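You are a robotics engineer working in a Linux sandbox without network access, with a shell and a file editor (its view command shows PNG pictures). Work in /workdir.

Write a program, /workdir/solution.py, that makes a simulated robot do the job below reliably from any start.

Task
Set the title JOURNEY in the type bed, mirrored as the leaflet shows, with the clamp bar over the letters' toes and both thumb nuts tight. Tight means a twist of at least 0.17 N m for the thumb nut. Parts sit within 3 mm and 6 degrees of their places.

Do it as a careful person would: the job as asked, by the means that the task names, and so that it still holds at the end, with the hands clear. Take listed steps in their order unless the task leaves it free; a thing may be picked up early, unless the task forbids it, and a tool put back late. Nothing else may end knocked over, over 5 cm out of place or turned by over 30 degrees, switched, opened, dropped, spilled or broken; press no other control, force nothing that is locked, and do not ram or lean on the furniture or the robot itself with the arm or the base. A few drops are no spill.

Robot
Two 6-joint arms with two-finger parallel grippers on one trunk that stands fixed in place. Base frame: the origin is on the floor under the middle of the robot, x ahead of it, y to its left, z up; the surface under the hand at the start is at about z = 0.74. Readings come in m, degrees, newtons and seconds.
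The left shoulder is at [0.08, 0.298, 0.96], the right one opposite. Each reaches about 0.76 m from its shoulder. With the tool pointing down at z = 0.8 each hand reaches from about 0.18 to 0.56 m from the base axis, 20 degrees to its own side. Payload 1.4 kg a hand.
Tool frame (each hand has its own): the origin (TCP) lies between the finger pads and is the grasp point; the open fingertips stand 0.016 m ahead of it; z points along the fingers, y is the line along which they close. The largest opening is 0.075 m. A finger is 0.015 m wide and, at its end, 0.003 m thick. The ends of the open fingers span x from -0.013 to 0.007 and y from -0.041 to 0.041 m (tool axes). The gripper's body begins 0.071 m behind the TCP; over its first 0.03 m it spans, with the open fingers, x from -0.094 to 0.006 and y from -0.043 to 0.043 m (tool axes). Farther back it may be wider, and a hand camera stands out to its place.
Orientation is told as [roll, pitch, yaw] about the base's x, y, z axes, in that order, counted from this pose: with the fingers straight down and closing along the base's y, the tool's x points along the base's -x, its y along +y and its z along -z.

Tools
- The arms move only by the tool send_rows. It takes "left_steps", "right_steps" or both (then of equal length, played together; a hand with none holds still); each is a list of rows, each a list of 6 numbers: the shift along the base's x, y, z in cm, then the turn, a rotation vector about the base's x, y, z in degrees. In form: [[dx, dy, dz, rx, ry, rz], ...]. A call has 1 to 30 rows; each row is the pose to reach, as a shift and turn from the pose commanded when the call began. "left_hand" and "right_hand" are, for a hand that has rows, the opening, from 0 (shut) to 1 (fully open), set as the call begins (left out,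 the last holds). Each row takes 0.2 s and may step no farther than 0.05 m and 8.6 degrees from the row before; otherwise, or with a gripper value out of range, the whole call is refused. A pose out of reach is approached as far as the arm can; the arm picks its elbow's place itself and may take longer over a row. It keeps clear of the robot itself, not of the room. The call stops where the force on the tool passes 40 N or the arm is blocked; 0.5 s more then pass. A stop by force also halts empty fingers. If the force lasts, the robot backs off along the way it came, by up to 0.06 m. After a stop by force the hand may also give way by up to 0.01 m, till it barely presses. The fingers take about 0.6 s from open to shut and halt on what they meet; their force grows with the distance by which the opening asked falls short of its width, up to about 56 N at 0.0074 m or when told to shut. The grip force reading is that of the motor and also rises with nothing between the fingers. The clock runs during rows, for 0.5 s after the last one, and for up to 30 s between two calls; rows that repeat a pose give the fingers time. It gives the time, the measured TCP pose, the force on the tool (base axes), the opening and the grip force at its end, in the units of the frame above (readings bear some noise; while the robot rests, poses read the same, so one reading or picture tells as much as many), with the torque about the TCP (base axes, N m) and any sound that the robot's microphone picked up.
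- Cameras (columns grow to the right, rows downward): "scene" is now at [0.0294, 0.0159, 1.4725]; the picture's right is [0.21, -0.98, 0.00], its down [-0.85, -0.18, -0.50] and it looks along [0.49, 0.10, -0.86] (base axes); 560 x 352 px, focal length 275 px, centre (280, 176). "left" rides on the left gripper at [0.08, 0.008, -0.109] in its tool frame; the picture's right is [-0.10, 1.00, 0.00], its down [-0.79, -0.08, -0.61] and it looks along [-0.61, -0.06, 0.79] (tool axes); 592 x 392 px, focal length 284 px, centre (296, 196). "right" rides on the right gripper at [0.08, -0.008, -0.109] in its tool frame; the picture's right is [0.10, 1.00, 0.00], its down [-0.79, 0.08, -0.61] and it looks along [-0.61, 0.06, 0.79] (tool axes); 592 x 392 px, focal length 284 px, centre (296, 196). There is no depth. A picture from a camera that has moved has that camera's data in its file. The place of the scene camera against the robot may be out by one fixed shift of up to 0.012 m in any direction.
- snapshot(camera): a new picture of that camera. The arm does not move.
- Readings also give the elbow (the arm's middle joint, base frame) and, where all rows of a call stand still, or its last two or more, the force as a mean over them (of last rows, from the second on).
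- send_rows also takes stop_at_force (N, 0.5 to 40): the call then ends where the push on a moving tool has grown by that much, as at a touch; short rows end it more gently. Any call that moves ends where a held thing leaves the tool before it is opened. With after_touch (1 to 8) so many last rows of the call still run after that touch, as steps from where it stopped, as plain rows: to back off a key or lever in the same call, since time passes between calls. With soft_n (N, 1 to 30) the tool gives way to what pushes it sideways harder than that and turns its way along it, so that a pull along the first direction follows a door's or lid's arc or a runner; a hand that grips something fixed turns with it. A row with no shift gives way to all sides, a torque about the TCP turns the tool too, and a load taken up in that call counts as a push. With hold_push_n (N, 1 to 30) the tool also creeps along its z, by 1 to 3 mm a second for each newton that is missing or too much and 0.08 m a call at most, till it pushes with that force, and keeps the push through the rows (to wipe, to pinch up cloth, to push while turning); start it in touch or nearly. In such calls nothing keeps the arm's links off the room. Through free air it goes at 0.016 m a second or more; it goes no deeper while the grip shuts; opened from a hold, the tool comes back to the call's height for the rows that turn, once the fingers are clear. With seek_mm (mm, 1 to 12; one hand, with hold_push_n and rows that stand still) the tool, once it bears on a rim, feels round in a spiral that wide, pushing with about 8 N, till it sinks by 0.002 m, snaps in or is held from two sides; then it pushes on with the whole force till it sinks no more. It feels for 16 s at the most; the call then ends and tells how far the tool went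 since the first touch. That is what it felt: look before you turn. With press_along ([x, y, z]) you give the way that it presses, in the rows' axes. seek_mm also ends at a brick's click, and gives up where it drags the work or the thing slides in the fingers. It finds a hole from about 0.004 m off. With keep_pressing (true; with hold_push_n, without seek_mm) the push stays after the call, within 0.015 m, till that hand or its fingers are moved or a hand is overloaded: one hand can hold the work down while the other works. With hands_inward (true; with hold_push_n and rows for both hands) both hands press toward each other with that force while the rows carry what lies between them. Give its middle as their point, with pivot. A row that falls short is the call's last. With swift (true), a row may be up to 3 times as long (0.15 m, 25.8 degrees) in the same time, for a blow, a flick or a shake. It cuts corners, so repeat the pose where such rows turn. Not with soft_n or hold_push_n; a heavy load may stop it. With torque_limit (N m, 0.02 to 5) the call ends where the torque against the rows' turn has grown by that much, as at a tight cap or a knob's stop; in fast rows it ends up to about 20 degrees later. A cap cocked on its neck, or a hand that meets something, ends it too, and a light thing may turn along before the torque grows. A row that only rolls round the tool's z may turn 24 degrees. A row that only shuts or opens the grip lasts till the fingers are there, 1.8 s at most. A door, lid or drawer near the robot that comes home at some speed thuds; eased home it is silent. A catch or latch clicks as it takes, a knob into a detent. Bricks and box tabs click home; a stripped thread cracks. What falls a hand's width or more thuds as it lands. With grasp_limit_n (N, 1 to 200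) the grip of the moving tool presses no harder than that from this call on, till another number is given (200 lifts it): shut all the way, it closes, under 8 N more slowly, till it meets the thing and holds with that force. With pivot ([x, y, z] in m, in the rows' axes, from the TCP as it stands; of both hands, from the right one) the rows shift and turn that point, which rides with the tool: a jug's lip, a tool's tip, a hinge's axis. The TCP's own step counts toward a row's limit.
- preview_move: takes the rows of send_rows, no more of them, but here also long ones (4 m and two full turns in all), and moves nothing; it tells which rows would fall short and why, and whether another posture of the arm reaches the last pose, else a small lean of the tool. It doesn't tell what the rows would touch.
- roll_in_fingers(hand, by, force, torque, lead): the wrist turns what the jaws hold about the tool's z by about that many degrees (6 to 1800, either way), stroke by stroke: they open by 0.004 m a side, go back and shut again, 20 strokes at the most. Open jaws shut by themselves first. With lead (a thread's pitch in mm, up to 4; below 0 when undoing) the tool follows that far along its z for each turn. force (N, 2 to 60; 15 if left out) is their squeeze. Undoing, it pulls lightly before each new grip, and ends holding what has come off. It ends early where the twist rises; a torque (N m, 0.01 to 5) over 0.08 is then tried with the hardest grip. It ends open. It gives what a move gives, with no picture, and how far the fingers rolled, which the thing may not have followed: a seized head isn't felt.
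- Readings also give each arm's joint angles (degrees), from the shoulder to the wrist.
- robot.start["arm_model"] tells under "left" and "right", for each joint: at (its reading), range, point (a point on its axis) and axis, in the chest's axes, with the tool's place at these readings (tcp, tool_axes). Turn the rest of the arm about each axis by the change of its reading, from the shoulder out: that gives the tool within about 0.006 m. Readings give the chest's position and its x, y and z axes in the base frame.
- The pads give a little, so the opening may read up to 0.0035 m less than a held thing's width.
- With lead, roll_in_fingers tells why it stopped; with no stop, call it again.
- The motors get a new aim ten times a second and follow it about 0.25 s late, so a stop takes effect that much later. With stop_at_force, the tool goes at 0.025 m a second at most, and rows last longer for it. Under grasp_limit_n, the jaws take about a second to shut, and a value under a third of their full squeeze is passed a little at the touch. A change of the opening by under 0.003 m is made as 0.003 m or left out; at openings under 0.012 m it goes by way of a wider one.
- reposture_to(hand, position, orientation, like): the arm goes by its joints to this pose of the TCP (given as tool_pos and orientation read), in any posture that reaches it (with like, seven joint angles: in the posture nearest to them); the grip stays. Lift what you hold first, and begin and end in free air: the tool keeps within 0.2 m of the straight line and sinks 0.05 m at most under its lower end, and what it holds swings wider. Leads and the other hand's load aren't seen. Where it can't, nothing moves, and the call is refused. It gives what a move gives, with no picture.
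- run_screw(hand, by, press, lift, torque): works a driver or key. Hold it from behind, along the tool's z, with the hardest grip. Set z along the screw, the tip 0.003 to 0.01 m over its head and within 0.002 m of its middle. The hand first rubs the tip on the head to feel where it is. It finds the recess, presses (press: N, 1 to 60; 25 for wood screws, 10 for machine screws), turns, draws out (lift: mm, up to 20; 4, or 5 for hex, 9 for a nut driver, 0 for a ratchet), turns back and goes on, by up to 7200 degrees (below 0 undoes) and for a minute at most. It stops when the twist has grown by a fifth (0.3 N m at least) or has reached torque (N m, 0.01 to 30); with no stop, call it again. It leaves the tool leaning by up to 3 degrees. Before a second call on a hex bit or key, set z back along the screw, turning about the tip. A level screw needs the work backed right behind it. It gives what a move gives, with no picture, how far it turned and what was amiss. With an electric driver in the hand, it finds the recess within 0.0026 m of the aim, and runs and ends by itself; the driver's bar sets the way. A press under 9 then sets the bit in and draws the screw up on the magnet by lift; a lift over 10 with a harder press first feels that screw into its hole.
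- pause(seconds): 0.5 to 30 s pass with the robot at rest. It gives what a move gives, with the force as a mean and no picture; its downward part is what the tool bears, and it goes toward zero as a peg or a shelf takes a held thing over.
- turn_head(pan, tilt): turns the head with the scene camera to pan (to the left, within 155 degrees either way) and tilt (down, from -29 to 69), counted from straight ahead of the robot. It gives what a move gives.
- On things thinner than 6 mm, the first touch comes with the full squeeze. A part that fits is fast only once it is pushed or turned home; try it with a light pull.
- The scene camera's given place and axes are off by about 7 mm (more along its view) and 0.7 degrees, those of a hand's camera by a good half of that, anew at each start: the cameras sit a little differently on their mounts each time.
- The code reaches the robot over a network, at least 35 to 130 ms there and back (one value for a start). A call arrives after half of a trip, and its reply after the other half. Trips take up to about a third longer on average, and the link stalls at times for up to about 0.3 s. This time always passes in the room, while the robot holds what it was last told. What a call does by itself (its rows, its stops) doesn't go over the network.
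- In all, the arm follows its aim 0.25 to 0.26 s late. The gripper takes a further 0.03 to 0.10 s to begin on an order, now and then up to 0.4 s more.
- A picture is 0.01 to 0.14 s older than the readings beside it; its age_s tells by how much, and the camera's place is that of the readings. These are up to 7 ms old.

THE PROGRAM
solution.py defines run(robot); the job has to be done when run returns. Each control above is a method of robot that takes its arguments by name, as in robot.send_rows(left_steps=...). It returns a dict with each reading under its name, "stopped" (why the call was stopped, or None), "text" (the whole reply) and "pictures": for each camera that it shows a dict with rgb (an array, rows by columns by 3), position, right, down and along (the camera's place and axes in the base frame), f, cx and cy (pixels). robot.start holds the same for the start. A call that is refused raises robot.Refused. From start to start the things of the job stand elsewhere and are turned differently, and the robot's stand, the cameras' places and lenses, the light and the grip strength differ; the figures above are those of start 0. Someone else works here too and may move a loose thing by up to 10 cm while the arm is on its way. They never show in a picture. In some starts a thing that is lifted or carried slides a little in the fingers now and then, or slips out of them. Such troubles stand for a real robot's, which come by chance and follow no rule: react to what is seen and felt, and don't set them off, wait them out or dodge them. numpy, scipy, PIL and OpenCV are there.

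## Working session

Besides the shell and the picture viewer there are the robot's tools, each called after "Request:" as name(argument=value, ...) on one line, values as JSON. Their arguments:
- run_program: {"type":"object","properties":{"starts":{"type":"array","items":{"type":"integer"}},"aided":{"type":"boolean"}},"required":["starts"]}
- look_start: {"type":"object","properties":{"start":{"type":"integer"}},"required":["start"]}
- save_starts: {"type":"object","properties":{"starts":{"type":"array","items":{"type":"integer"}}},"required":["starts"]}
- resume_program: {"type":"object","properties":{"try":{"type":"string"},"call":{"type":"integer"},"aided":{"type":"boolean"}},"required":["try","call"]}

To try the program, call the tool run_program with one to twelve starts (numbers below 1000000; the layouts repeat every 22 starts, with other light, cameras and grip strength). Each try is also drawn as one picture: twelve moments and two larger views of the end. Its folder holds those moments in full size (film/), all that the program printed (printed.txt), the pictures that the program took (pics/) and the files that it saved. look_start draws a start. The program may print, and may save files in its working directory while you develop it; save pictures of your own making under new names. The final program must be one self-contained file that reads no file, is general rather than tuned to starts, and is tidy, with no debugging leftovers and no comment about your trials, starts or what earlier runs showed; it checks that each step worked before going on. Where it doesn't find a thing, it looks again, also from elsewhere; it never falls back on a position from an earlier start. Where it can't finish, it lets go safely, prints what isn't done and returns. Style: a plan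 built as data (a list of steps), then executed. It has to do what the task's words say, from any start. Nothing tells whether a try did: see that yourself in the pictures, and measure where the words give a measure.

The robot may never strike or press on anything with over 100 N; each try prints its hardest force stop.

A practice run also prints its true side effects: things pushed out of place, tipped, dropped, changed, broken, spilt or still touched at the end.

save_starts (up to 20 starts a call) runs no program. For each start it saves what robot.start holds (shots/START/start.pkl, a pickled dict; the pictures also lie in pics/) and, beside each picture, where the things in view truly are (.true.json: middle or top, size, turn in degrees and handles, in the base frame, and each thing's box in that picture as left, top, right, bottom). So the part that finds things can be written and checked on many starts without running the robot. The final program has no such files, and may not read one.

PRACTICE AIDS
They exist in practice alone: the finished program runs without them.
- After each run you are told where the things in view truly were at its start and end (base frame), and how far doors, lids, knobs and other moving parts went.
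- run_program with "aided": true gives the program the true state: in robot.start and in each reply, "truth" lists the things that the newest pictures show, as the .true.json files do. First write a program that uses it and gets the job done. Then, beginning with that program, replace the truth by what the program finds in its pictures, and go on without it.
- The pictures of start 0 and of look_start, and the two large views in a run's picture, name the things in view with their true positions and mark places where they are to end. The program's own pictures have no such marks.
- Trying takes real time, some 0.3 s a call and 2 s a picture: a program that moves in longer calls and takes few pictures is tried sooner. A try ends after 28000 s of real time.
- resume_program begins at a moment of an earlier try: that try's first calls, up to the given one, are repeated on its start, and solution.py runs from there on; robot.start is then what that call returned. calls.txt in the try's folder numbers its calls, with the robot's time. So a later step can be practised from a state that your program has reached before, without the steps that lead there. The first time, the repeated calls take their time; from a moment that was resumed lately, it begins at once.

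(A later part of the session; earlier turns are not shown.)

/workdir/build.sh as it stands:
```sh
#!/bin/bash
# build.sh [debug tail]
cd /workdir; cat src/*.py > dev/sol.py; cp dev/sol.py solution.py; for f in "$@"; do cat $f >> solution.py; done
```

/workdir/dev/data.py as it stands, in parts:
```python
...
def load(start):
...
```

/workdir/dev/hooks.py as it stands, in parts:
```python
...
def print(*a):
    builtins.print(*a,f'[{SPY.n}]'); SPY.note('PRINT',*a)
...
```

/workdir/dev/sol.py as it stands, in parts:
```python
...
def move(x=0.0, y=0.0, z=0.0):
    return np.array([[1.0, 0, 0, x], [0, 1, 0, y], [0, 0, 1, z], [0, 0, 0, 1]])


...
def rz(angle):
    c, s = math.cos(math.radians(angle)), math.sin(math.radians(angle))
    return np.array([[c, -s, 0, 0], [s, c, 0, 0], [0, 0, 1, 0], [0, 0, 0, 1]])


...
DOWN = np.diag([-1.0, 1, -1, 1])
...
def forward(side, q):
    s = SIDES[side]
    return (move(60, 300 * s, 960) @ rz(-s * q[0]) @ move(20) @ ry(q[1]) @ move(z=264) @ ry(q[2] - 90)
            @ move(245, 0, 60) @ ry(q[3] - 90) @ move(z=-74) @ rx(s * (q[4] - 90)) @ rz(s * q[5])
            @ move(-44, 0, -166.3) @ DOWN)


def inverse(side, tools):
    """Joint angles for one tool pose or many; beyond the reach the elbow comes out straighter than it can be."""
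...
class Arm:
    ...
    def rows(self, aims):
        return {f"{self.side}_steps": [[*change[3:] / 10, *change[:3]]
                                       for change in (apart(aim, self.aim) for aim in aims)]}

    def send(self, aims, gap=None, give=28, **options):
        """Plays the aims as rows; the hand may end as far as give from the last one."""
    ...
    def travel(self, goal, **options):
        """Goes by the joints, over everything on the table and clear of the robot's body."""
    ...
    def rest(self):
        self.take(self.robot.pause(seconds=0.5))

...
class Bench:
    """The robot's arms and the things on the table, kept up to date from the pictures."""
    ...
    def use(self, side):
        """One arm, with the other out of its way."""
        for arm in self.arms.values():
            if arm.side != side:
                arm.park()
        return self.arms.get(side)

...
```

View /workdir/start0/pics/000_scene.png

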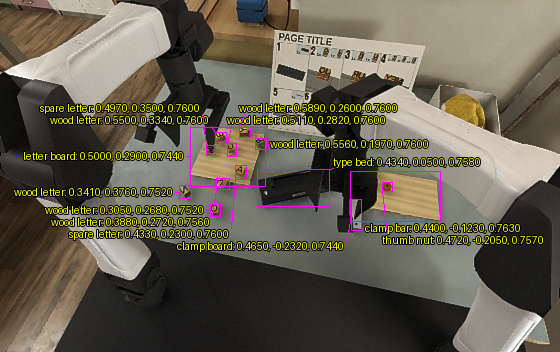

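```bash
cd /workdir && sed -n '/STEP 2/,$p' runs/015_start44/trace.txt | cut -c1-420; echo ======; sed -n '/STEP 2/,$p' runs/015_start52/trace.txt | cut -c1-420; cat dev/kin.py; cat dev/exp.py
```

```text
   # STEP 2 draw the bed within reach
71 send_rows 15r[-7.76, -17.54, -2.65, 18.83, -15.17, -100.27] left_hand=0.247 [0.5039, 0.1468, 0.8245] [-0.4, -0.1, 0.1] 0.0181 
72 send_rows 13r[-4.33, -8.9, -0.56, 10.59, -5.64, -81.07] left_hand=0.247 [0.4605, 0.0578, 0.8204] [-1.0, 0.3, 0.6] 0.0181 
73 snapshot camera=left 
   # bed True 0.77 [424.2, 48.7, 739.4] -64.6 0.15 ([0.434, 0.05, 0.758], -65.0) 
74 send_rows 13r[0.14, -0.19, -2.06, 0.13, 0.05, 0.29] [0.4621, 0.0561, 0.7992] [-0.5, 0.1, -1.4] 0.0181 
75 send_rows 12r[-0.09, 0.01, -0.17, -0.03, -0.02, -0.03] [0.461, 0.0556, 0.7977] [0.0, 0.2, 0.2] 0.0181 
   # settle miss [-0.3, -0.2, 0.0, -0.2, -0.6, 0.2]
76 send_rows 6r[0.04, 0.06, -2.53, 0.33, 0.16, -0.03] [0.4611, 0.0551, 0.7742] [-0.6, 1.1, 0.3] 0.0181 
77 send_rows 2r[0.03, 0.11, -0.18, 0.24, 0.12, -0.03] [0.4603, 0.0573, 0.7702] [-2.1, 0.8, 1.1] 0.0181 
78 send_rows 2r[0.11, -0.11, 0.22, -0.08, -0.37, -0.13] [0.462, 0.0568, 0.7724] [3.1, -2.5, 0.1] 0.0181 
   # reach miss [0.4, -0.3, -0.3, 0.7, 0.7, -0.1]
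79 send_rows 3r[0.0, 0.0, 0.0, 0.0, 0.0, 0.0] grasp_limit_n=200 left_hand=0.0 [0.461, 0.0566, 0.7719] [0.0, 0.1, 0.5] 0.008 
80 send_rows 17r[-9.06, -3.14, -0.05, -0.43, 0.1, -0.01] [0.4324, 0.0434, 0.7853] [10.6, 4.9, 1.8] 0.008 
81 send_rows 13r[-6.2, -1.82, -1.39, -2.13, 12.32, -2.16] [0.3877, 0.0168, 0.7712] [12.8, 7.0, 4.5] 0.0082 
   # PRINT Trying to draw the bed within reach: the left arm was held up (it fell short).
82 pause seconds=0.5 [0.2198, -0.5297, 0.9498] [-0.6, -0.8, 0.0] 0.075 
83 send_rows 3r[0.0, 0.0, 0.0, 0.0, 0.0, 0.0] left_hand=0.256 [0.3823, 0.0147, 0.7703] [10.3, 5.5, 3.4] 0.0203 
84 send_rows 4r[-0.76, -0.07, 4.41, -0.15, 0.81, -0.56] [0.3042, 0.0031, 0.8001] [0.9, -1.2, -0.6] 0.0192 
   # PRINT (it fell short)

During handling of the above exception, another exception occurred:

Traceback (most recent call last):
  File "solution.py", line 1765, in run
    if not carry_out(step,b): print('NOT DONE',step.aim); break
           ~~~~~~~~~^^^^^^^^
  File "solution.py", line 1656, in carry_out
    recover(bench)
    ~~~~~~~^^^^^^^
  File "solution.py", line 1459, in recover
    arm.let_go()
    ~~~~~~~~~~^^
  File "solution.py", line 773, in let_go
    self.follow([self.tool @ move(z=-STANDOFF)], 15)
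    ~~~~~~~~~~~^^^^^^^^^^^^^^^^^^^^^^^^^^^^^^^^^^^^^
  File "solution.py", line 717, in follow
    self.send(aims[1:] + aims[-1:], **options)
    ~~~~~~~~~^^^^^^^^^^^^^^^^^^^^^^^^^^^^^^^^^
  File "solution.py", line 711, in send
    raise Trouble(f"the {self.side} arm was held up ({self.reply['stopped'] or 'it fell short'})")
<run_path>.Trouble: the left arm was held up (it fell short)

======
   # STEP 2 draw the bed within reach
67 send_rows 10r[-2.47, -14.17, -3.75, 20.32, -23.35, -34.93] left_hand=0.247 [0.49, 0.0214, 0.8162] [3.5, -3.2, 0.0] 0.0189 
68 snapshot camera=left 
   # bed True 0.72 [468.4, -3.4, 739.4] 22.25 0.11 ([0.475, -0.008, 0.758], 22.0) 
69 send_rows 13r[0.51, 0.19, -2.03, 0.14, 0.05, -0.4] [0.4965, 0.0255, 0.7968] [-0.2, -0.4, -0.5] 0.0189 
70 send_rows 12r[-0.01, -0.07, 0.13, -0.18, -0.06, -0.04] [0.4961, 0.0237, 0.7999] [-0.5, 1.3, -0.6] 0.0189 
71 send_rows 12r[0.03, 0.11, -0.18, 0.4, 0.07, -0.11] [0.4963, 0.0263, 0.7985] [-0.5, 0.4, 0.2] 0.0189 
   # settle miss [0.2, -0.0, -0.2, -0.1, 1.5, 0.4]
72 send_rows 6r[0.43, 0.01, -2.5, -0.2, 0.03, 0.16] [0.5009, 0.0251, 0.7754] [-0.8, 1.1, 0.5] 0.0189 
73 send_rows 2r[-0.03, 0.13, -0.19, -0.15, 0.16, 0.08] [0.5007, 0.0254, 0.7725] [-1.4, 1.5, 1.1] 0.0189 
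74 send_rows 2r[-0.01, 0.1, 0.1, 0.07, 0.13, 0.03] [0.5004, 0.0253, 0.7723] [-2.9, 1.3, 0.8] 0.0189 
   # reach miss [-0.2, -0.2, -0.0, -0.1, -1.1, -1.2]
75 send_rows 3r[0.0, 0.0, 0.0, 0.0, 0.0, 0.0] grasp_limit_n=200 left_hand=0.0 [0.4995, 0.0274, 0.7724] [0.5, 0.0, -0.3] 0.0078 
76 send_rows 26r[-12.32, -7.64, -0.03, -0.88, 0.36, -0.07] [0.4422, -0.0101, 0.7754] [10.1, 6.8, 0.6] 0.0078 
77 send_rows 14r[-6.59, -3.89, -0.33, -4.84, 11.19, -8.0] [0.4037, -0.0418, 0.7751] [1.3, -0.1, -0.5] 0.0078 stops so far: 1 | stopped in row 14 (left hand): the arm was blocked; the commanded pose is now the measured one
   # PRINT Trying to draw the bed within reach: the left arm was held up (stopped in row 14 (left hand): the arm was blocked; the commanded pose is now the measured one).
78 pause seconds=0.5 [0.2206, -0.5305, 0.9497] [-0.5, -0.6, 0.4] 0.075 stops so far: 1
79 send_rows 3r[0.0, 0.0, 0.0, 0.0, 0.0, 0.0] left_hand=0.251 [0.4004, -0.044, 0.7748] [-1.3, 0.6, -0.2] 0.0189 stops so far: 1
80 send_rows 5r[-1.41, -0.66, 4.33, -0.96, 1.28, -0.6] [0.3856, -0.0508, 0.8157] [1.3, -1.1, -0.6] 0.0189 stops so far: 1
81 pause seconds=0.5 [0.2206, -0.5305, 0.9497] [-0.6, -0.6, -0.1] 0.075 stops so far: 1
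82 send_rows 7r[6.15, 5.57, -0.15, -4.3, 13.06, -3.06] left_hand=0.247 [0.4477, 0.0031, 0.8183] [2.0, -0.9, 0.2] 0.0189 stops so far: 1
83 snapshot camera=left 
   # bed False 0.19 [468.4, -3.4, 739.4] 22.25 0.11 ([0.396, -0.068, 0.758], 25.0) 
84 send_rows 15r[-1.56, 1.0, 7.57, 5.21, -17.91, -80.96] [0.4313, 0.014, 0.8904] [1.6, -1.5, 0.9] 0.0189 stops so far: 1
85 snapshot camera=left 
   # bed False 0.44 [468.4, -3.4, 739.4] 22.25 0.11 ([0.396, -0.068, 0.758], 25.0) 
   # bed True 0.84 [388.2, -65.9, 741.6] 25.41 0.11 ([0.396, -0.068, 0.758], 25.0) 
   # PRINT Trying to draw the bed within reach: the type bed isn't where it was.
86 pause seconds=0.5 [0.2206, -0.5305, 0.9497] [0.2, -0.2, -0.3] 0.075 stops so far: 1
87 pause seconds=0.5 [0.2206, -0.5305, 0.9497] [-0.3, 0.0, -0.1] 0.075 stops so far: 1
88 send_rows 15r[-10.75, -9.3, -7.29, -6.38, 19.21, 83.91] left_hand=0.247 [0.3248, -0.0801, 0.8224] [-0.8, 0.1, 1.7] 0.0189 stops so far: 1
89 snapshot camera=left 
   # bed True 0.76 [386.2, -66.8, 741.5] 25.32 0.16 ([0.396, -0.068, 0.758], 25.0) 
90 send_rows 13r[-0.19, -0.09, -2.01, -0.06, 0.02, -0.1] [0.3216, -0.0807, 0.7997] [-0.6, 1.1, -1.1] 0.0189 stops so far: 1
91 send_rows 12r[0.45, 0.4, -0.01, 1.5, -1.54, 0.81] [0.326, -0.0769, 0.7976] [0.1, 0.1, -0.5] 0.0189 stops so far: 1
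92 send_rows 12r[0.01, 0.02, 0.2, -0.22, 0.1, 0.09] [0.3263, -0.0772, 0.8011] [-0.4, -0.1, 0.5] 0.0189 stops so far: 1
   # settle miss [-0.2, 0.0, 0.0, 0.2, -0.5, 1.5]
93 send_rows 6r[-0.01, 0.03, -2.66, 0.18, -0.05, 0.0] [0.3266, -0.0773, 0.7789] [-0.7, -0.5, 0.0] 0.0189 stops so far: 1
94 send_rows 2r[-0.04, 0.04, -0.44, 0.5, 0.21, 0.01] [0.3245, -0.0767, 0.7722] [-2.2, 2.0, 1.3] 0.0189 stops so far: 1
95 send_rows 2r[0.17, -0.02, 0.23, -0.37, -0.29, 0.18] [0.327, -0.0763, 0.7727] [-1.3, 0.4, 0.2] 0.0189 stops so far: 1
   # reach miss [0.3, 0.0, 0.3, 0.8, 0.6, -1.8]
96 send_rows 3r[0.0, 0.0, 0.0, 0.0, 0.0, 0.0] grasp_limit_n=200 left_hand=0.0 [0.3271, -0.0763, 0.7731] [-0.2, 0.9, 0.2] 0.0078 stops so far: 1
97 send_rows 10r[-4.63, -1.53, 0.01, -0.28, 0.21, -0.01] [0.3202, -0.081, 0.7753] [8.7, 1.8, 1.2] 0.008 stops so far: 1
98 send_rows 8r[-3.94, -1.06, -0.21, -1.03, 6.8, -0.14] [0.3098, -0.0885, 0.7754] [11.9, 5.2, 2.9] 0.0078 stops so far: 1
99 send_rows 6r[-2.9, -0.31, -0.22, -0.85, 6.15, -2.35] [0.3014, -0.0927, 0.7751] [14.6, 5.4, 5.7] 0.0078 stops so far: 1
   # PRINT Trying to draw the bed within reach: the left arm was held up (it fell short).
100 pause seconds=0.5 [0.2205, -0.5305, 0.9497] [-0.4, 0.2, 0.7] 0.075 stops so far: 1
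101 send_rows 3r[0.0, 0.0, 0.0, 0.0, 0.0, 0.0] left_hand=0.251 [0.3024, -0.0937, 0.7766] [2.8, -1.4, -0.2] 0.0189 stops so far: 2, the hardest at 40 N | stopped in row 1 (left hand): the force on the tool passed its limit at 40 N (the readings are from after the stop); the commanded pose is now the measured one
   # PRINT e above exception, another exception occurred:

Traceback (most recent call last):
  File "solution.py", line 1765, in run
    if not carry_out(step,b): print('NOT DONE',step.aim); break
           ~~~~~~~~~^^^^^^^^
  File "solution.py", line 1656, in carry_out
    recover(bench)
    ~~~~~~~^^^^^^^
  File "solution.py", line 1459, in recover
    arm.let_go()
    ~~~~~~~~~~^^
  File "solution.py", line 772, in let_go
    self.send([self.aim] * 3, gap=self.gap + OPENING, give=np.inf)
    ~~~~~~~~~^^^^^^^^^^^^^^^^^^^^^^^^^^^^^^^^^^^^^^^^^^^^^^^^^^^^^
  File "solution.py", line 711, in send
    raise Trouble(f"the {self.side} arm was held up ({self.reply['stopped'] or 'it fell short'})")
<run_path>.Trouble: the left arm was held up (stopped in row 1 (left hand): the force on the tool passed its limit at 40 N (the readings are from after the stop); the commanded pose is now the measured one)

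import numpy as np, time, pickle, os
from scipy.spatial.transform import Rotation as Rot
np.set_printoptions(precision=4,suppress=True,linewidth=160)
R0=np.diag([-1.,1,-1])
def rx(a): c,s=np.cos(np.radians(a)),np.sin(np.radians(a)); return np.array([[1,0,0],[0,c,-s],[0,s,c]])
def ry(a): c,s=np.cos(np.radians(a)),np.sin(np.radians(a)); return np.array([[c,0,s],[0,1,0],[-s,0,c]])
def rz(a): c,s=np.cos(np.radians(a)),np.sin(np.radians(a)); return np.array([[c,-s,0],[s,c,0],[0,0,1]])
def rpy2R(o): return Rot.from_euler('xyz',o,degrees=True).as_matrix()@R0
def R2rpy(R): return Rot.from_matrix(R@R0.T).as_euler('xyz',degrees=True)
SG={'left':1,'right':-1}
LO=np.array([-148,-88,2,-88,2,-118.]); HI=np.array([173,118,175,88,178,118.])
def fk(side,q):
    s=SG[side]; R=rz(-s*q[0]); p=np.array([0.06,0.3*s,0.96])+R@[0.02,0,0]
    R=R@ry(q[1]); p=p+R@[0,0,0.264]
    R=R@ry(q[2]-90); p=p+R@[0.245,0,0.06]
    R=R@ry(q[3]-90); p=p+R@[0,0,-0.074]
    R=R@rx(s*(q[4]-90))@rz(s*q[5]); p=p+R@[-0.044,0,-0.1663]
    return p,R@R0
def ik(side,p,R):
    s=SG[side]
    w=np.array(p)-R@[0.044,0,0.1663]-[0.06,0.3*s,0.96]
    az=np.degrees(np.arctan2(w[1],w[0]))
    M=rz(-az)@R@R0
    a6=-np.degrees(np.arcsin(np.clip(M[1,2],-1,1))); pit=np.degrees(np.arctan2(M[0,2],M[2,2])); a7=np.degrees(np.arctan2(M[1,0],M[1,1]))
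    j=rz(-az)@w-[0.02,0,0]-ry(pit)@[0,0,-0.074]
    l1,l2=0.264,np.hypot(0.245,0.06); d=np.hypot(j[0],j[2])
    c=(d*d-l1*l1-l2*l2)/(2*l1*l2)
    if abs(c)>1: return None
    b=np.arccos(c)
    q2=np.degrees(np.arctan2(j[0],j[2])-np.arctan2(l2*np.sin(b),l1+l2*np.cos(b)))
    q4=np.degrees(b)+np.degrees(np.arctan2(0.06,0.245))
    return np.array([-s*az,q2,q4,pit+180-q2-q4,90+s*a6,s*a7])
def ok(side,p,R,m=1):
    q=ik(side,p,R)
    return q is not None and (q>LO+m).all() and (q<HI-m).all() and q[2]>20
class Arm:
    def __init__(s,robot,side):
        s.robot=robot; s.side=side; s.r=robot.start
        s.p=np.array(s.r[side+'_tool_pos']); s.R=rpy2R(s.r[side+'_orientation'])
    def rows(s,p,R,step=0.04,astep=8):
        d=np.array(p)-s.p; rv=Rot.from_matrix(R@s.R.T).as_rotvec(degrees=True)
        n=max(1,int(np.ceil(max(np.linalg.norm(d)/step,np.linalg.norm(rv)/astep))))
        return [list(np.r_[d*100,rv]*(i+1)/n) for i in range(n)]
    def go(s,p,R,hand=None,hold=2,step=0.04,**kw):
        if not ok(s.side,p,R):
            print('UNREACH',p,R2rpy(R),ik(s.side,p,R)); return None
        rows=s.rows(p,R,step); rows+= [rows[-1]]*hold
        a={s.side+'_steps':rows}
        if hand is not None: a[s.side+'_hand']=hand
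        s.r=s.robot.send_rows(**a,**kw)
        s.p=np.array(p,float); s.R=R
        print(s.side,'cmd',np.round(p,4),np.round(R2rpy(R),1),'got',s.r[s.side+'_tool_pos'],s.r[s.side+'_orientation'],s.r['stopped'],s.r[s.side+'_contact_force'],s.r[s.side+'_finger_gap'],s.r['time_s'])
        return s.r
def path(side,q0,q1):
    n=1
    while True:
        p0,R0_=fk(side,q0); p1,R1=fk(side,q1); out=[(p0,R0_)]
        for t in np.arange(1,n+1)/n:
            p,R=fk(side,q0+(q1-q0)*t); p[2]=max(p[2],p0[2]+(p1[2]-p0[2])*t); out.append((p,R))
        if all(np.linalg.norm(a[0]-b[0])<.04 and Rot.from_matrix(a[1]@b[1].T).magnitude()<.14 for a,b in zip(out,out[1:])): return out[1:]
        n+=1
class A(Arm):
    def play(s,poses,**kw):
        while poses:
            m=30 if len(poses)<=30 and Rot.from_matrix(poses[-1][1]@s.R.T).magnitude()<.5 else 20
            ch,poses=poses[:m],poses[m:]
            rows=[list(np.r_[(p-s.p)*100,Rot.from_matrix(R@s.R.T).as_rotvec(degrees=True)]) for p,R in ch]
            s.r=s.robot.send_rows(**{s.side+'_steps':rows},**kw); s.p,s.R=ch[-1]
        return s.r
    def to(s,q):
        ps=path(s.side,ik(s.side,s.p,s.R),q); r=s.play(ps+[ps[-1]])
        if np.linalg.norm(np.array(r[s.side+'_tool_pos'])-s.p)>0.015:
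            print('short',s.p,r[s.side+'_tool_pos']); s.p=np.array(r[s.side+'_tool_pos']); s.R=rpy2R(r[s.side+'_orientation'])
            s.r=s.robot.reposture_to(hand=s.side,position=list(s.p),orientation=list(R2rpy(s.R)))
        return s.r
    def err(s,p,R): return np.r_[(np.array(s.r[s.side+'_tool_pos'])-p)*1e3,Rot.from_matrix(rpy2R(s.r[s.side+'_orientation'])@R.T).as_rotvec(degrees=True)]
def lean(r): return {k:v for k,v in r.items() if k not in('pictures','truth')}
```

```bash
cd /workdir && ls runs; grep -h -o "| [^|]*\(short\|reach\)[^|]*" runs/*/trace.txt 2>/dev/null | sed 's/[0-9.]\+/N/g' | sort | uniq -c | sort -rn | head; grep -rh "short\|out of reach" runs/*/calls.txt | sed 's/[0-9.]\+/N/g' | cut -c1-250| sort | uniq -c | sort -rn | head; head -5 runs/015_start44/calls.txt
```

```text
002_start1
004_start0
005_start0
006_start0
007_start29
007_start7
007_start9
008_start13
008_start15
008_start4
008_start5
009_start15
009_start4
010_start23
010_start24
011_start44
011_start51
012_start45
012_start46
012_start47
012_start48
012_start49
012_start50
012_start52
012_start53
012_start54
012_start55
013_start45
013_start56
013_start57
013_start58
013_start59
013_start60
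013_start61
013_start62
013_start63
013_start64
013_start65
014_start44
014_start45
015_start44
015_start52
1 2.7 s send_rows
2 7.3 s send_rows
3 8.6 s turn_head
4 8.7 s snapshot
5 14.4 s send_rows
```

```bash
cd /workdir && cat > /tmp/exp1.py <<'EOF'

def run(robot):
    import pickle
    np.set_printoptions(suppress=True,linewidth=200,precision=2)
    b=Bench(robot); arm=b.use('left'); rng=np.random.default_rng(1)
    base=move(360,150,860)@rz(-30)@DOWN
    arm.travel(base,gap=30)
    q0=inverse('left',base); q=q0.copy(); log=[]
    def go(q,hold=1):
        arm.send([forward('left',q)]*(1+hold)); r1=inverse('left',arm.read); t=arm.reply['time_s']
        arm.rest(); r2=inverse('left',arm.read)
        log.append((q.copy(),r1,r2,t))
    go(q)
    for step in (0.1,0.25,0.6):
        for sgn in (1,-1,-1,1):
            for i in range(int(round(1.2/step))):
                q=q+sgn*step; go(q)
    for i in range(40):
        q=q0+rng.normal(size=6)*1.0; go(q)
    pickle.dump(log,open('log.pkl','wb'))
    # what the reply says of a row that is out of reach
    far=[move(40*(i+1))@arm.aim for i in range(10)]
    r=robot.send_rows(**arm.rows(far)); print(r['stopped'],'|',r['text'][:900]); print([k for k in r])
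    r=robot.send_rows(left_steps=[[-3,0,0,0,0,0]]*3); print(r['left_tool_pos'])
EOF
./build.sh /tmp/exp1.py
```

```text
(no output)
```

Request:
run_program(starts=[44])

```text
start 44: the program ran to its end; ended at 254 s after 238 calls; force stops 0; side effects: none; picture: runs/016_start44/film.png
truly, at the start (base frame, m): type bed middle [0.434, 0.05, 0.758], turned -65.0 degrees; wood letter middle [0.388, 0.272, 0.756], turned 68.0 degrees; wood letter middle [0.305, 0.268, 0.752], turned 107.0 degrees; wood letter middle [0.511, 0.282, 0.76], turned -59.0 degrees; wood letter middle [0.556, 0.197, 0.76], turned 49.0 degrees; wood letter middle [0.341, 0.376, 0.752], turned 146.0 degrees; wood letter middle [0.55, 0.334, 0.76], turned -140.0 degrees; wood letter middle [0.589, 0.26, 0.76], turned 14.0 degrees; clamp bar middle [0.44, -0.123, 0.763], turned 2.0 degrees; thumb nut middle [0.525, -0.168, 0.757], turned 100.0 degrees; clamp board middle [0.465, -0.232, 0.744], turned -90.0 degrees; spare letter middle [0.497, 0.35, 0.76], turned -87.0 degrees; spare letter middle [0.433, 0.23, 0.76], turned -96.0 degrees; letter board middle [0.5, 0.29, 0.744], turned -90.0 degrees
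truly, at the end (base frame, m): type bed middle [0.434, 0.05, 0.758], turned -65.0 degrees; wood letter middle [0.388, 0.272, 0.756], turned 68.0 degrees; wood letter middle [0.305, 0.268, 0.752], turned 107.0 degrees; wood letter middle [0.511, 0.282, 0.76], turned -59.0 degrees; wood letter middle [0.556, 0.197, 0.76], turned 49.0 degrees; wood letter middle [0.341, 0.376, 0.752], turned 146.0 degrees; clamp bar middle [0.44, -0.123, 0.763], turned 2.0 degrees; thumb nut middle [0.525, -0.168, 0.757], turned 100.0 degrees; thumb nut middle [0.472, -0.205, 0.757], turned 157.0 degrees; spare letter middle [0.433, 0.23, 0.76], turned -96.0 degrees; letter board middle [0.5, 0.29, 0.744], turned -90.0 degrees; title leaflet middle [0.729, -0.018, 0.873], turned -89.0 degrees; clamp board middle [0.465, -0.232, 0.744], turned -90.0 degrees; den door knob middle [0.248, -0.941, 0.935], turned to -0.0 degrees (shut 0.0, open 50.0)
truly, parts that move: den door knob turns from 0 (shut) to 50 (open) degrees: -0 at the start, -0 to -0 on the way, -0 at the end
None | time_s: 252.9
left_tool_pos: [0.5189, 0.141, 0.8656]
left_orientation: [0.2, -3.9, -31.6]
left_contact_force: [-3.2, 1.9, -1.0]
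left_torque: [-0.04, -0.14, 0.01]
left_finger_gap: 0.0296
left_gripper_force: 0.0
left_joint angles: [20.0, 68.1, 0.0, 24.3, 83.7, 89.4, -11.6]
left_elbow: [0.3088, 0.21, 1.059]
left hand out of reach, approached as far as the arm can: row 4 (row 4: joint 4 at its end (1 is at the shoulder); short by 0.015 m and 0.0 degrees)
right_tool_pos: [0.2198, -0.5308, 0.9496]
right_orientation: [0.0, 0.1, -50.1]
right_contact_force: [0.1, 0.9, -0.3]
right_torque: [0.02, 0.0, 0.02]
right_finger_gap: 0.075
right_gripper_force: 0.0
right_joint angles: [-54.6, 11.9, 0.0, 98.4, 69.9, 90.0, -4.6]
right_elbow: [0.103, -0.3609, 1.2181]
left joints allow a turn about the tool's z of: [110.0, -130.0]
chest position: [-0.0002, 0.0, 0.9602]
chest axes: [[1.0, 0.0, 0.0], [0.0, 1.0, 0.
['stopped', 'text', 'time_s', 'left_tool_pos', 'left_orientation', 'left_contact_force', 'left_torque', 'left_finger_gap', 'left_gripper_force', 'left_joint angles', 'left_elbow', 'left hand out of reach, approached as far as the arm can', 'right_tool_pos', 'right_orientation', 'right_contact_force', 'right_torque', 'right_finger_gap', 'right_gripper_force', 'right_joint angles', 'right_elbow', "left joints allow a turn about the tool's z of", 'chest position', 'chest axes', 'head pan, tilt', 'pictures']
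[0.476, 0.1466, 0.8556]
```

```bash
cd /workdir && python3 -c "
import pickle,numpy as np
np.set_printoptions(suppress=True,linewidth=200,precision=2)
L=pickle.load(open('runs/016_start44/log.pkl','rb'))
q0=L[0][0]
print(q0)
for i,(q,r1,r2,t) in enumerate(L):
    if i<40 or 48<i<80: print(i,round((q-q0)[0],2),r1-q0,np.abs(r2-r1).max().round(2))
A=np.array([l[0] for l in L[-41:]]);R=np.array([l[2] for l in L[-41:]])
for j in range(6):
    d=A[1:,j]-R[:-1,j]; lag=A[1:,j]-R[1:,j]; o=np.argsort(d)
    print(j,' '.join(f'{a:.1f}:{b:.2f}' for a,b in zip(d[o],lag[o])))
"
```

```text
[26.96 28.17 97.08 54.74 90.   -3.04]
0 0.0 [-0.07 -0.43  0.22 -0.19  0.08  0.04] 0.13
1 0.1 [-0.01  0.03  0.14  0.02  0.11 -0.01] 0.09
2 0.2 [ 0.01 -0.02  0.53 -0.11  0.02  0.01] 0.11
3 0.3 [0.23 0.   0.55 0.13 0.33 0.23] 0.0
4 0.4 [0.22 0.22 0.37 0.6  0.26 0.22] 0.14
5 0.5 [0.27 0.19 0.52 0.38 0.25 0.28] 0.12
6 0.6 [0.43 0.24 0.82 0.32 0.46 0.43] 0.01
7 0.7 [0.49 0.42 0.78 0.58 0.48 0.49] 0.02
8 0.8 [0.7  0.43 1.22 0.52 0.69 0.6 ] 0.0
9 0.9 [0.97 0.45 1.32 0.5  0.89 0.87] 0.02
10 1.0 [0.94 0.79 0.97 1.1  0.81 0.84] 0.13
11 1.1 [1.1  0.77 1.21 0.98 1.01 0.9 ] 0.0
12 1.2 [1.15 0.83 1.25 1.39 1.03 0.95] 0.0
13 1.1 [1.15 0.82 1.26 1.29 1.02 0.95] 0.0
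14 1.0 [1.04 0.68 1.39 0.99 1.01 0.94] 0.06
15 0.9 [1.11 0.8  1.12 0.96 0.81 0.92] 0.11
16 0.8 [0.91 0.86 0.61 1.21 0.8  0.81] 0.13
17 0.7 [0.84 0.74 0.84 0.49 0.78 0.74] 0.0
18 0.6 [0.83 0.71 0.88 0.47 0.78 0.74] 0.03
19 0.5 [0.63 0.77 0.46 0.65 0.58 0.53] 0.03
20 0.4 [0.59 0.61 0.49 0.37 0.57 0.49] 0.0
21 0.3 [0.43 0.53 0.29 0.46 0.26 0.33] 0.1
22 0.2 [0.33 0.31 0.43 0.14 0.34 0.33] 0.04
23 0.1 [ 0.12  0.29 -0.01  0.22  0.02  0.22] 0.1
24 0.0 [ 0.19  0.33 -0.13  0.39  0.13  0.19] 0.0
25 -0.1 [ 0.    0.15 -0.16  0.12 -0.09  0.1 ] 0.02
26 -0.2 [ 0.05 -0.02 -0.17 -0.11 -0.02  0.15] 0.0
27 -0.3 [-0.11  0.   -0.37 -0.03 -0.12  0.09] 0.1
28 -0.4 [-0.19 -0.05 -0.32 -0.32 -0.24  0.01] 0.0
29 -0.5 [-0.3  -0.06 -0.56 -0.27 -0.25 -0.1 ] 0.0
30 -0.6 [-0.49 -0.56 -0.44 -0.68 -0.5  -0.19] 0.0
31 -0.7 [-0.46 -0.53 -0.86 -0.39 -0.5  -0.16] 0.0
32 -0.8 [-0.64 -0.61 -0.82 -0.73 -0.64 -0.64] 0.0
33 -0.9 [-0.76 -0.64 -1.01 -0.79 -0.87 -0.86] 0.1
34 -1.0 [-0.73 -0.64 -0.99 -1.02 -0.88 -0.83] 0.0
35 -1.1 [-0.81 -0.69 -1.04 -0.92 -0.88 -0.91] 0.03
36 -1.2 [-0.97 -1.09 -0.89 -1.35 -1.14 -1.06] 0.04
37 -1.1 [-0.99 -1.11 -0.96 -1.26 -1.14 -1.08] 0.0
38 -1.0 [-0.96 -1.09 -0.77 -1.18 -0.92 -1.05] 0.03
39 -0.9 [-0.85 -1.14 -0.39 -1.41 -0.91 -0.95] 0.0
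49 0.25 [0.17 0.   0.31 0.28 0.13 0.17] 0.0
50 0.5 [0.49 0.42 0.35 0.62 0.26 0.49] 0.0
51 0.75 [0.6  0.85 0.5  0.94 0.49 0.71] 0.0
52 1.0 [0.93 0.84 1.14 0.78 0.8  0.93] 0.0
53 1.25 [1.08 1.08 1.2  1.28 1.12 1.18] 0.1
54 1.0 [1.03 1.07 0.96 0.93 1.1  1.13] 0.0
55 0.75 [0.77 0.91 0.61 0.66 0.78 0.98] 0.12
56 0.5 [0.65 0.58 0.51 0.69 0.67 0.75] 0.1
57 0.25 [0.3  0.38 0.45 0.26 0.35 0.5 ] 0.02
58 0.0 [ 0.13  0.11  0.32 -0.04  0.12  0.33] 0.02
59 -0.25 [-0.12 -0.16 -0.24  0.   -0.02  0.18] 0.04
60 -0.5 [-0.34 -0.35 -0.42 -0.32 -0.27 -0.44] 0.09
61 -0.75 [-0.59 -0.62 -0.58 -0.77 -0.43 -0.68] 0.02
62 -1.0 [-0.7  -0.72 -0.81 -1.02 -0.87 -0.7 ] 0.04
63 -1.25 [-1.02 -0.93 -1.21 -1.08 -1.23 -1.01] 0.0
64 -1.0 [-0.94 -1.05 -0.72 -1.26 -1.21 -0.94] 0.0
65 -0.75 [-0.72 -1.04 -0.01 -1.12 -0.65 -0.91] 0.22
66 -0.5 [-0.65 -0.84 -0.23 -0.78 -0.73 -0.85] 0.0
67 -0.25 [-0.34 -0.52 -0.19 -0.26 -0.46 -0.64] 0.03
68 0.0 [-0.21 -0.2  -0.01  0.22 -0.2  -0.01] 0.0
69 0.6 [ 0.44 -0.04  0.91  0.52  0.46  0.54] 0.0
70 1.2 [0.84 0.5  1.58 0.99 1.01 1.04] 0.1
71 0.6 [0.73 0.49 1.15 0.53 0.78 0.83] 0.02
72 0.0 [ 0.07  0.06  0.54  0.01 -0.07  0.07] 0.08
73 -0.6 [-0.39 -0.8   0.14 -0.92 -0.4  -0.39] 0.13
74 -1.2 [-0.76 -0.89 -0.7  -1.36 -0.9  -0.76] 0.13
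75 -0.6 [-0.69 -1.03 -0.18 -1.05 -0.65 -0.69] 0.03
76 0.0 [ 0.06 -0.39  0.08 -0.09 -0.02  0.06] 0.09
77 0.35 [ 0.23  0.3   0.55 -1.38  0.57  0.23] 0.03
78 -0.54 [-0.19  0.41  0.5   0.18  0.25  0.51] 0.01
79 -0.74 [-0.45  0.26 -0.5   0.74  0.03  0.05] 0.38
0 -2.8:-0.25 -2.7:-0.32 -2.1:-0.15 -1.9:-0.24 -1.7:-0.23 -1.1:-0.17 -1.1:-0.10 -1.1:-0.15 -1.0:0.13 -1.0:-0.08 -1.0:-0.05 -0.8:-0.12 -0.8:-0.33 -0.6:-0.24 -0.5:-0.14 -0.2:-0.13 -0.2:0.08 -0.1:-0.24 -0.0:-0.09 0.0:0.07 0.1:-0.06 0.1:-0.08 0.1:0.02 0.3:-0.01 0.3:0.11 0.4:0.04 0.4:0.08 0.4:-0.06 0.4:0.07 0.6:0.09 0.6:-0.01 0.6:0.11 1.0:0.31 1.1:0.13 1.3:-0.01 1.4:-0.00 1.8:0.02 1.9:0.26 2.1:0.22 4.7:-0.11
1 -2.9:-0.26 -1.6:-0.17 -1.6:-0.36 -1.3:-0.30 -1.2:-0.42 -1.1:-0.04 -0.6:-0.08 -0.6:-0.05 -0.4:-0.29 -0.4:0.03 -0.3:-0.11 -0.3:-0.10 -0.2:-0.05 -0.2:-0.24 -0.2:-0.12 -0.1:-0.00 0.0:-0.07 0.2:0.20 0.2:0.31 0.3:0.02 0.3:0.19 0.3:0.18 0.4:0.22 0.4:0.14 0.5:0.40 0.6:0.00 0.6:0.29 0.7:0.24 0.7:0.44 0.7:0.45 0.7:0.43 0.8:0.34 0.8:0.42 1.0:0.60 1.1:0.61 1.1:0.54 1.3:0.05 1.4:0.27 1.8:0.55 2.1:0.34
2 -3.0:-0.03 -2.2:-0.16 -1.9:-0.67 -1.8:-0.69 -1.5:-0.46 -1.5:-0.34 -1.3:-0.73 -1.3:-0.65 -1.3:-0.49 -1.3:-0.25 -1.1:-0.17 -1.0:-0.12 -0.9:-0.23 -0.9:-0.01 -0.8:-0.28 -0.7:-0.45 -0.5:-0.17 -0.5:-0.15 -0.4:-0.21 -0.4:-0.43 -0.2:0.11 -0.2:-0.15 -0.1:-0.02 0.1:0.08 0.2:-0.11 0.2:-0.24 0.3:-0.25 0.3:0.04 0.4:-0.05 0.4:-0.41 0.4:-0.13 0.5:-0.26 0.9:0.01 1.0:-0.33 1.2:-0.09 1.5:-0.25 1.6:0.04 1.8:0.09 2.3:-0.32 2.4:0.38
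3 -2.7:-0.20 -2.6:0.14 -2.0:-0.22 -1.7:0.29 -1.4:-0.15 -1.3:0.09 -1.3:0.03 -1.2:0.03 -1.0:0.35 -0.8:0.24 -0.8:-0.05 -0.8:0.07 -0.7:-0.06 -0.6:-0.09 -0.3:0.25 -0.3:0.25 -0.2:-0.00 -0.1:-0.19 -0.1:-0.21 0.0:-0.48 0.1:0.35 0.1:-0.03 0.3:0.16 0.3:0.07 0.3:-0.06 0.4:0.12 0.5:0.43 0.6:-0.04 0.8:0.31 0.8:-0.01 0.8:0.14 1.0:0.36 1.0:0.07 1.1:0.37 1.7:0.12 1.7:0.45 2.3:0.20 2.5:0.22 3.4:0.07 4.1:-0.03
4 -2.7:-0.10 -2.0:-0.08 -1.9:0.06 -1.9:0.05 -1.7:-0.35 -1.5:0.08 -1.5:0.01 -1.4:-0.16 -1.3:-0.02 -0.9:-0.31 -0.9:-0.18 -0.7:-0.03 -0.5:-0.22 -0.5:0.07 -0.2:0.04 -0.1:0.08 -0.1:-0.16 -0.0:-0.06 -0.0:0.03 0.0:-0.11 0.1:0.06 0.3:0.14 0.3:0.08 0.4:0.22 0.6:0.29 0.6:0.13 0.7:0.15 0.7:0.07 0.8:0.12 0.9:0.16 0.9:-0.10 0.9:0.33 1.2:0.18 1.3:0.10 1.3:0.21 1.4:0.22 1.5:0.22 1.5:0.21 2.1:0.26 3.6:0.22
5 -2.7:-0.13 -2.6:-0.21 -2.3:0.09 -2.1:-0.28 -1.7:-0.43 -1.6:-0.11 -1.5:-0.49 -1.5:-0.35 -1.3:-0.28 -1.1:-0.07 -1.0:-0.10 -0.8:-0.30 -0.7:-0.02 -0.6:0.06 -0.6:-0.19 -0.3:-0.21 -0.3:-0.24 -0.2:-0.20 -0.2:-0.20 -0.2:0.01 -0.1:-0.09 -0.0:-0.15 0.0:-0.07 0.1:0.03 0.3:0.11 0.3:0.05 0.3:0.12 0.4:0.21 0.4:-0.17 0.5:0.08 0.8:0.05 1.0:0.06 1.1:0.03 1.2:0.11 1.6:0.11 1.9:0.05 2.1:0.02 2.5:0.43 2.7:0.27 2.9:0.25
```

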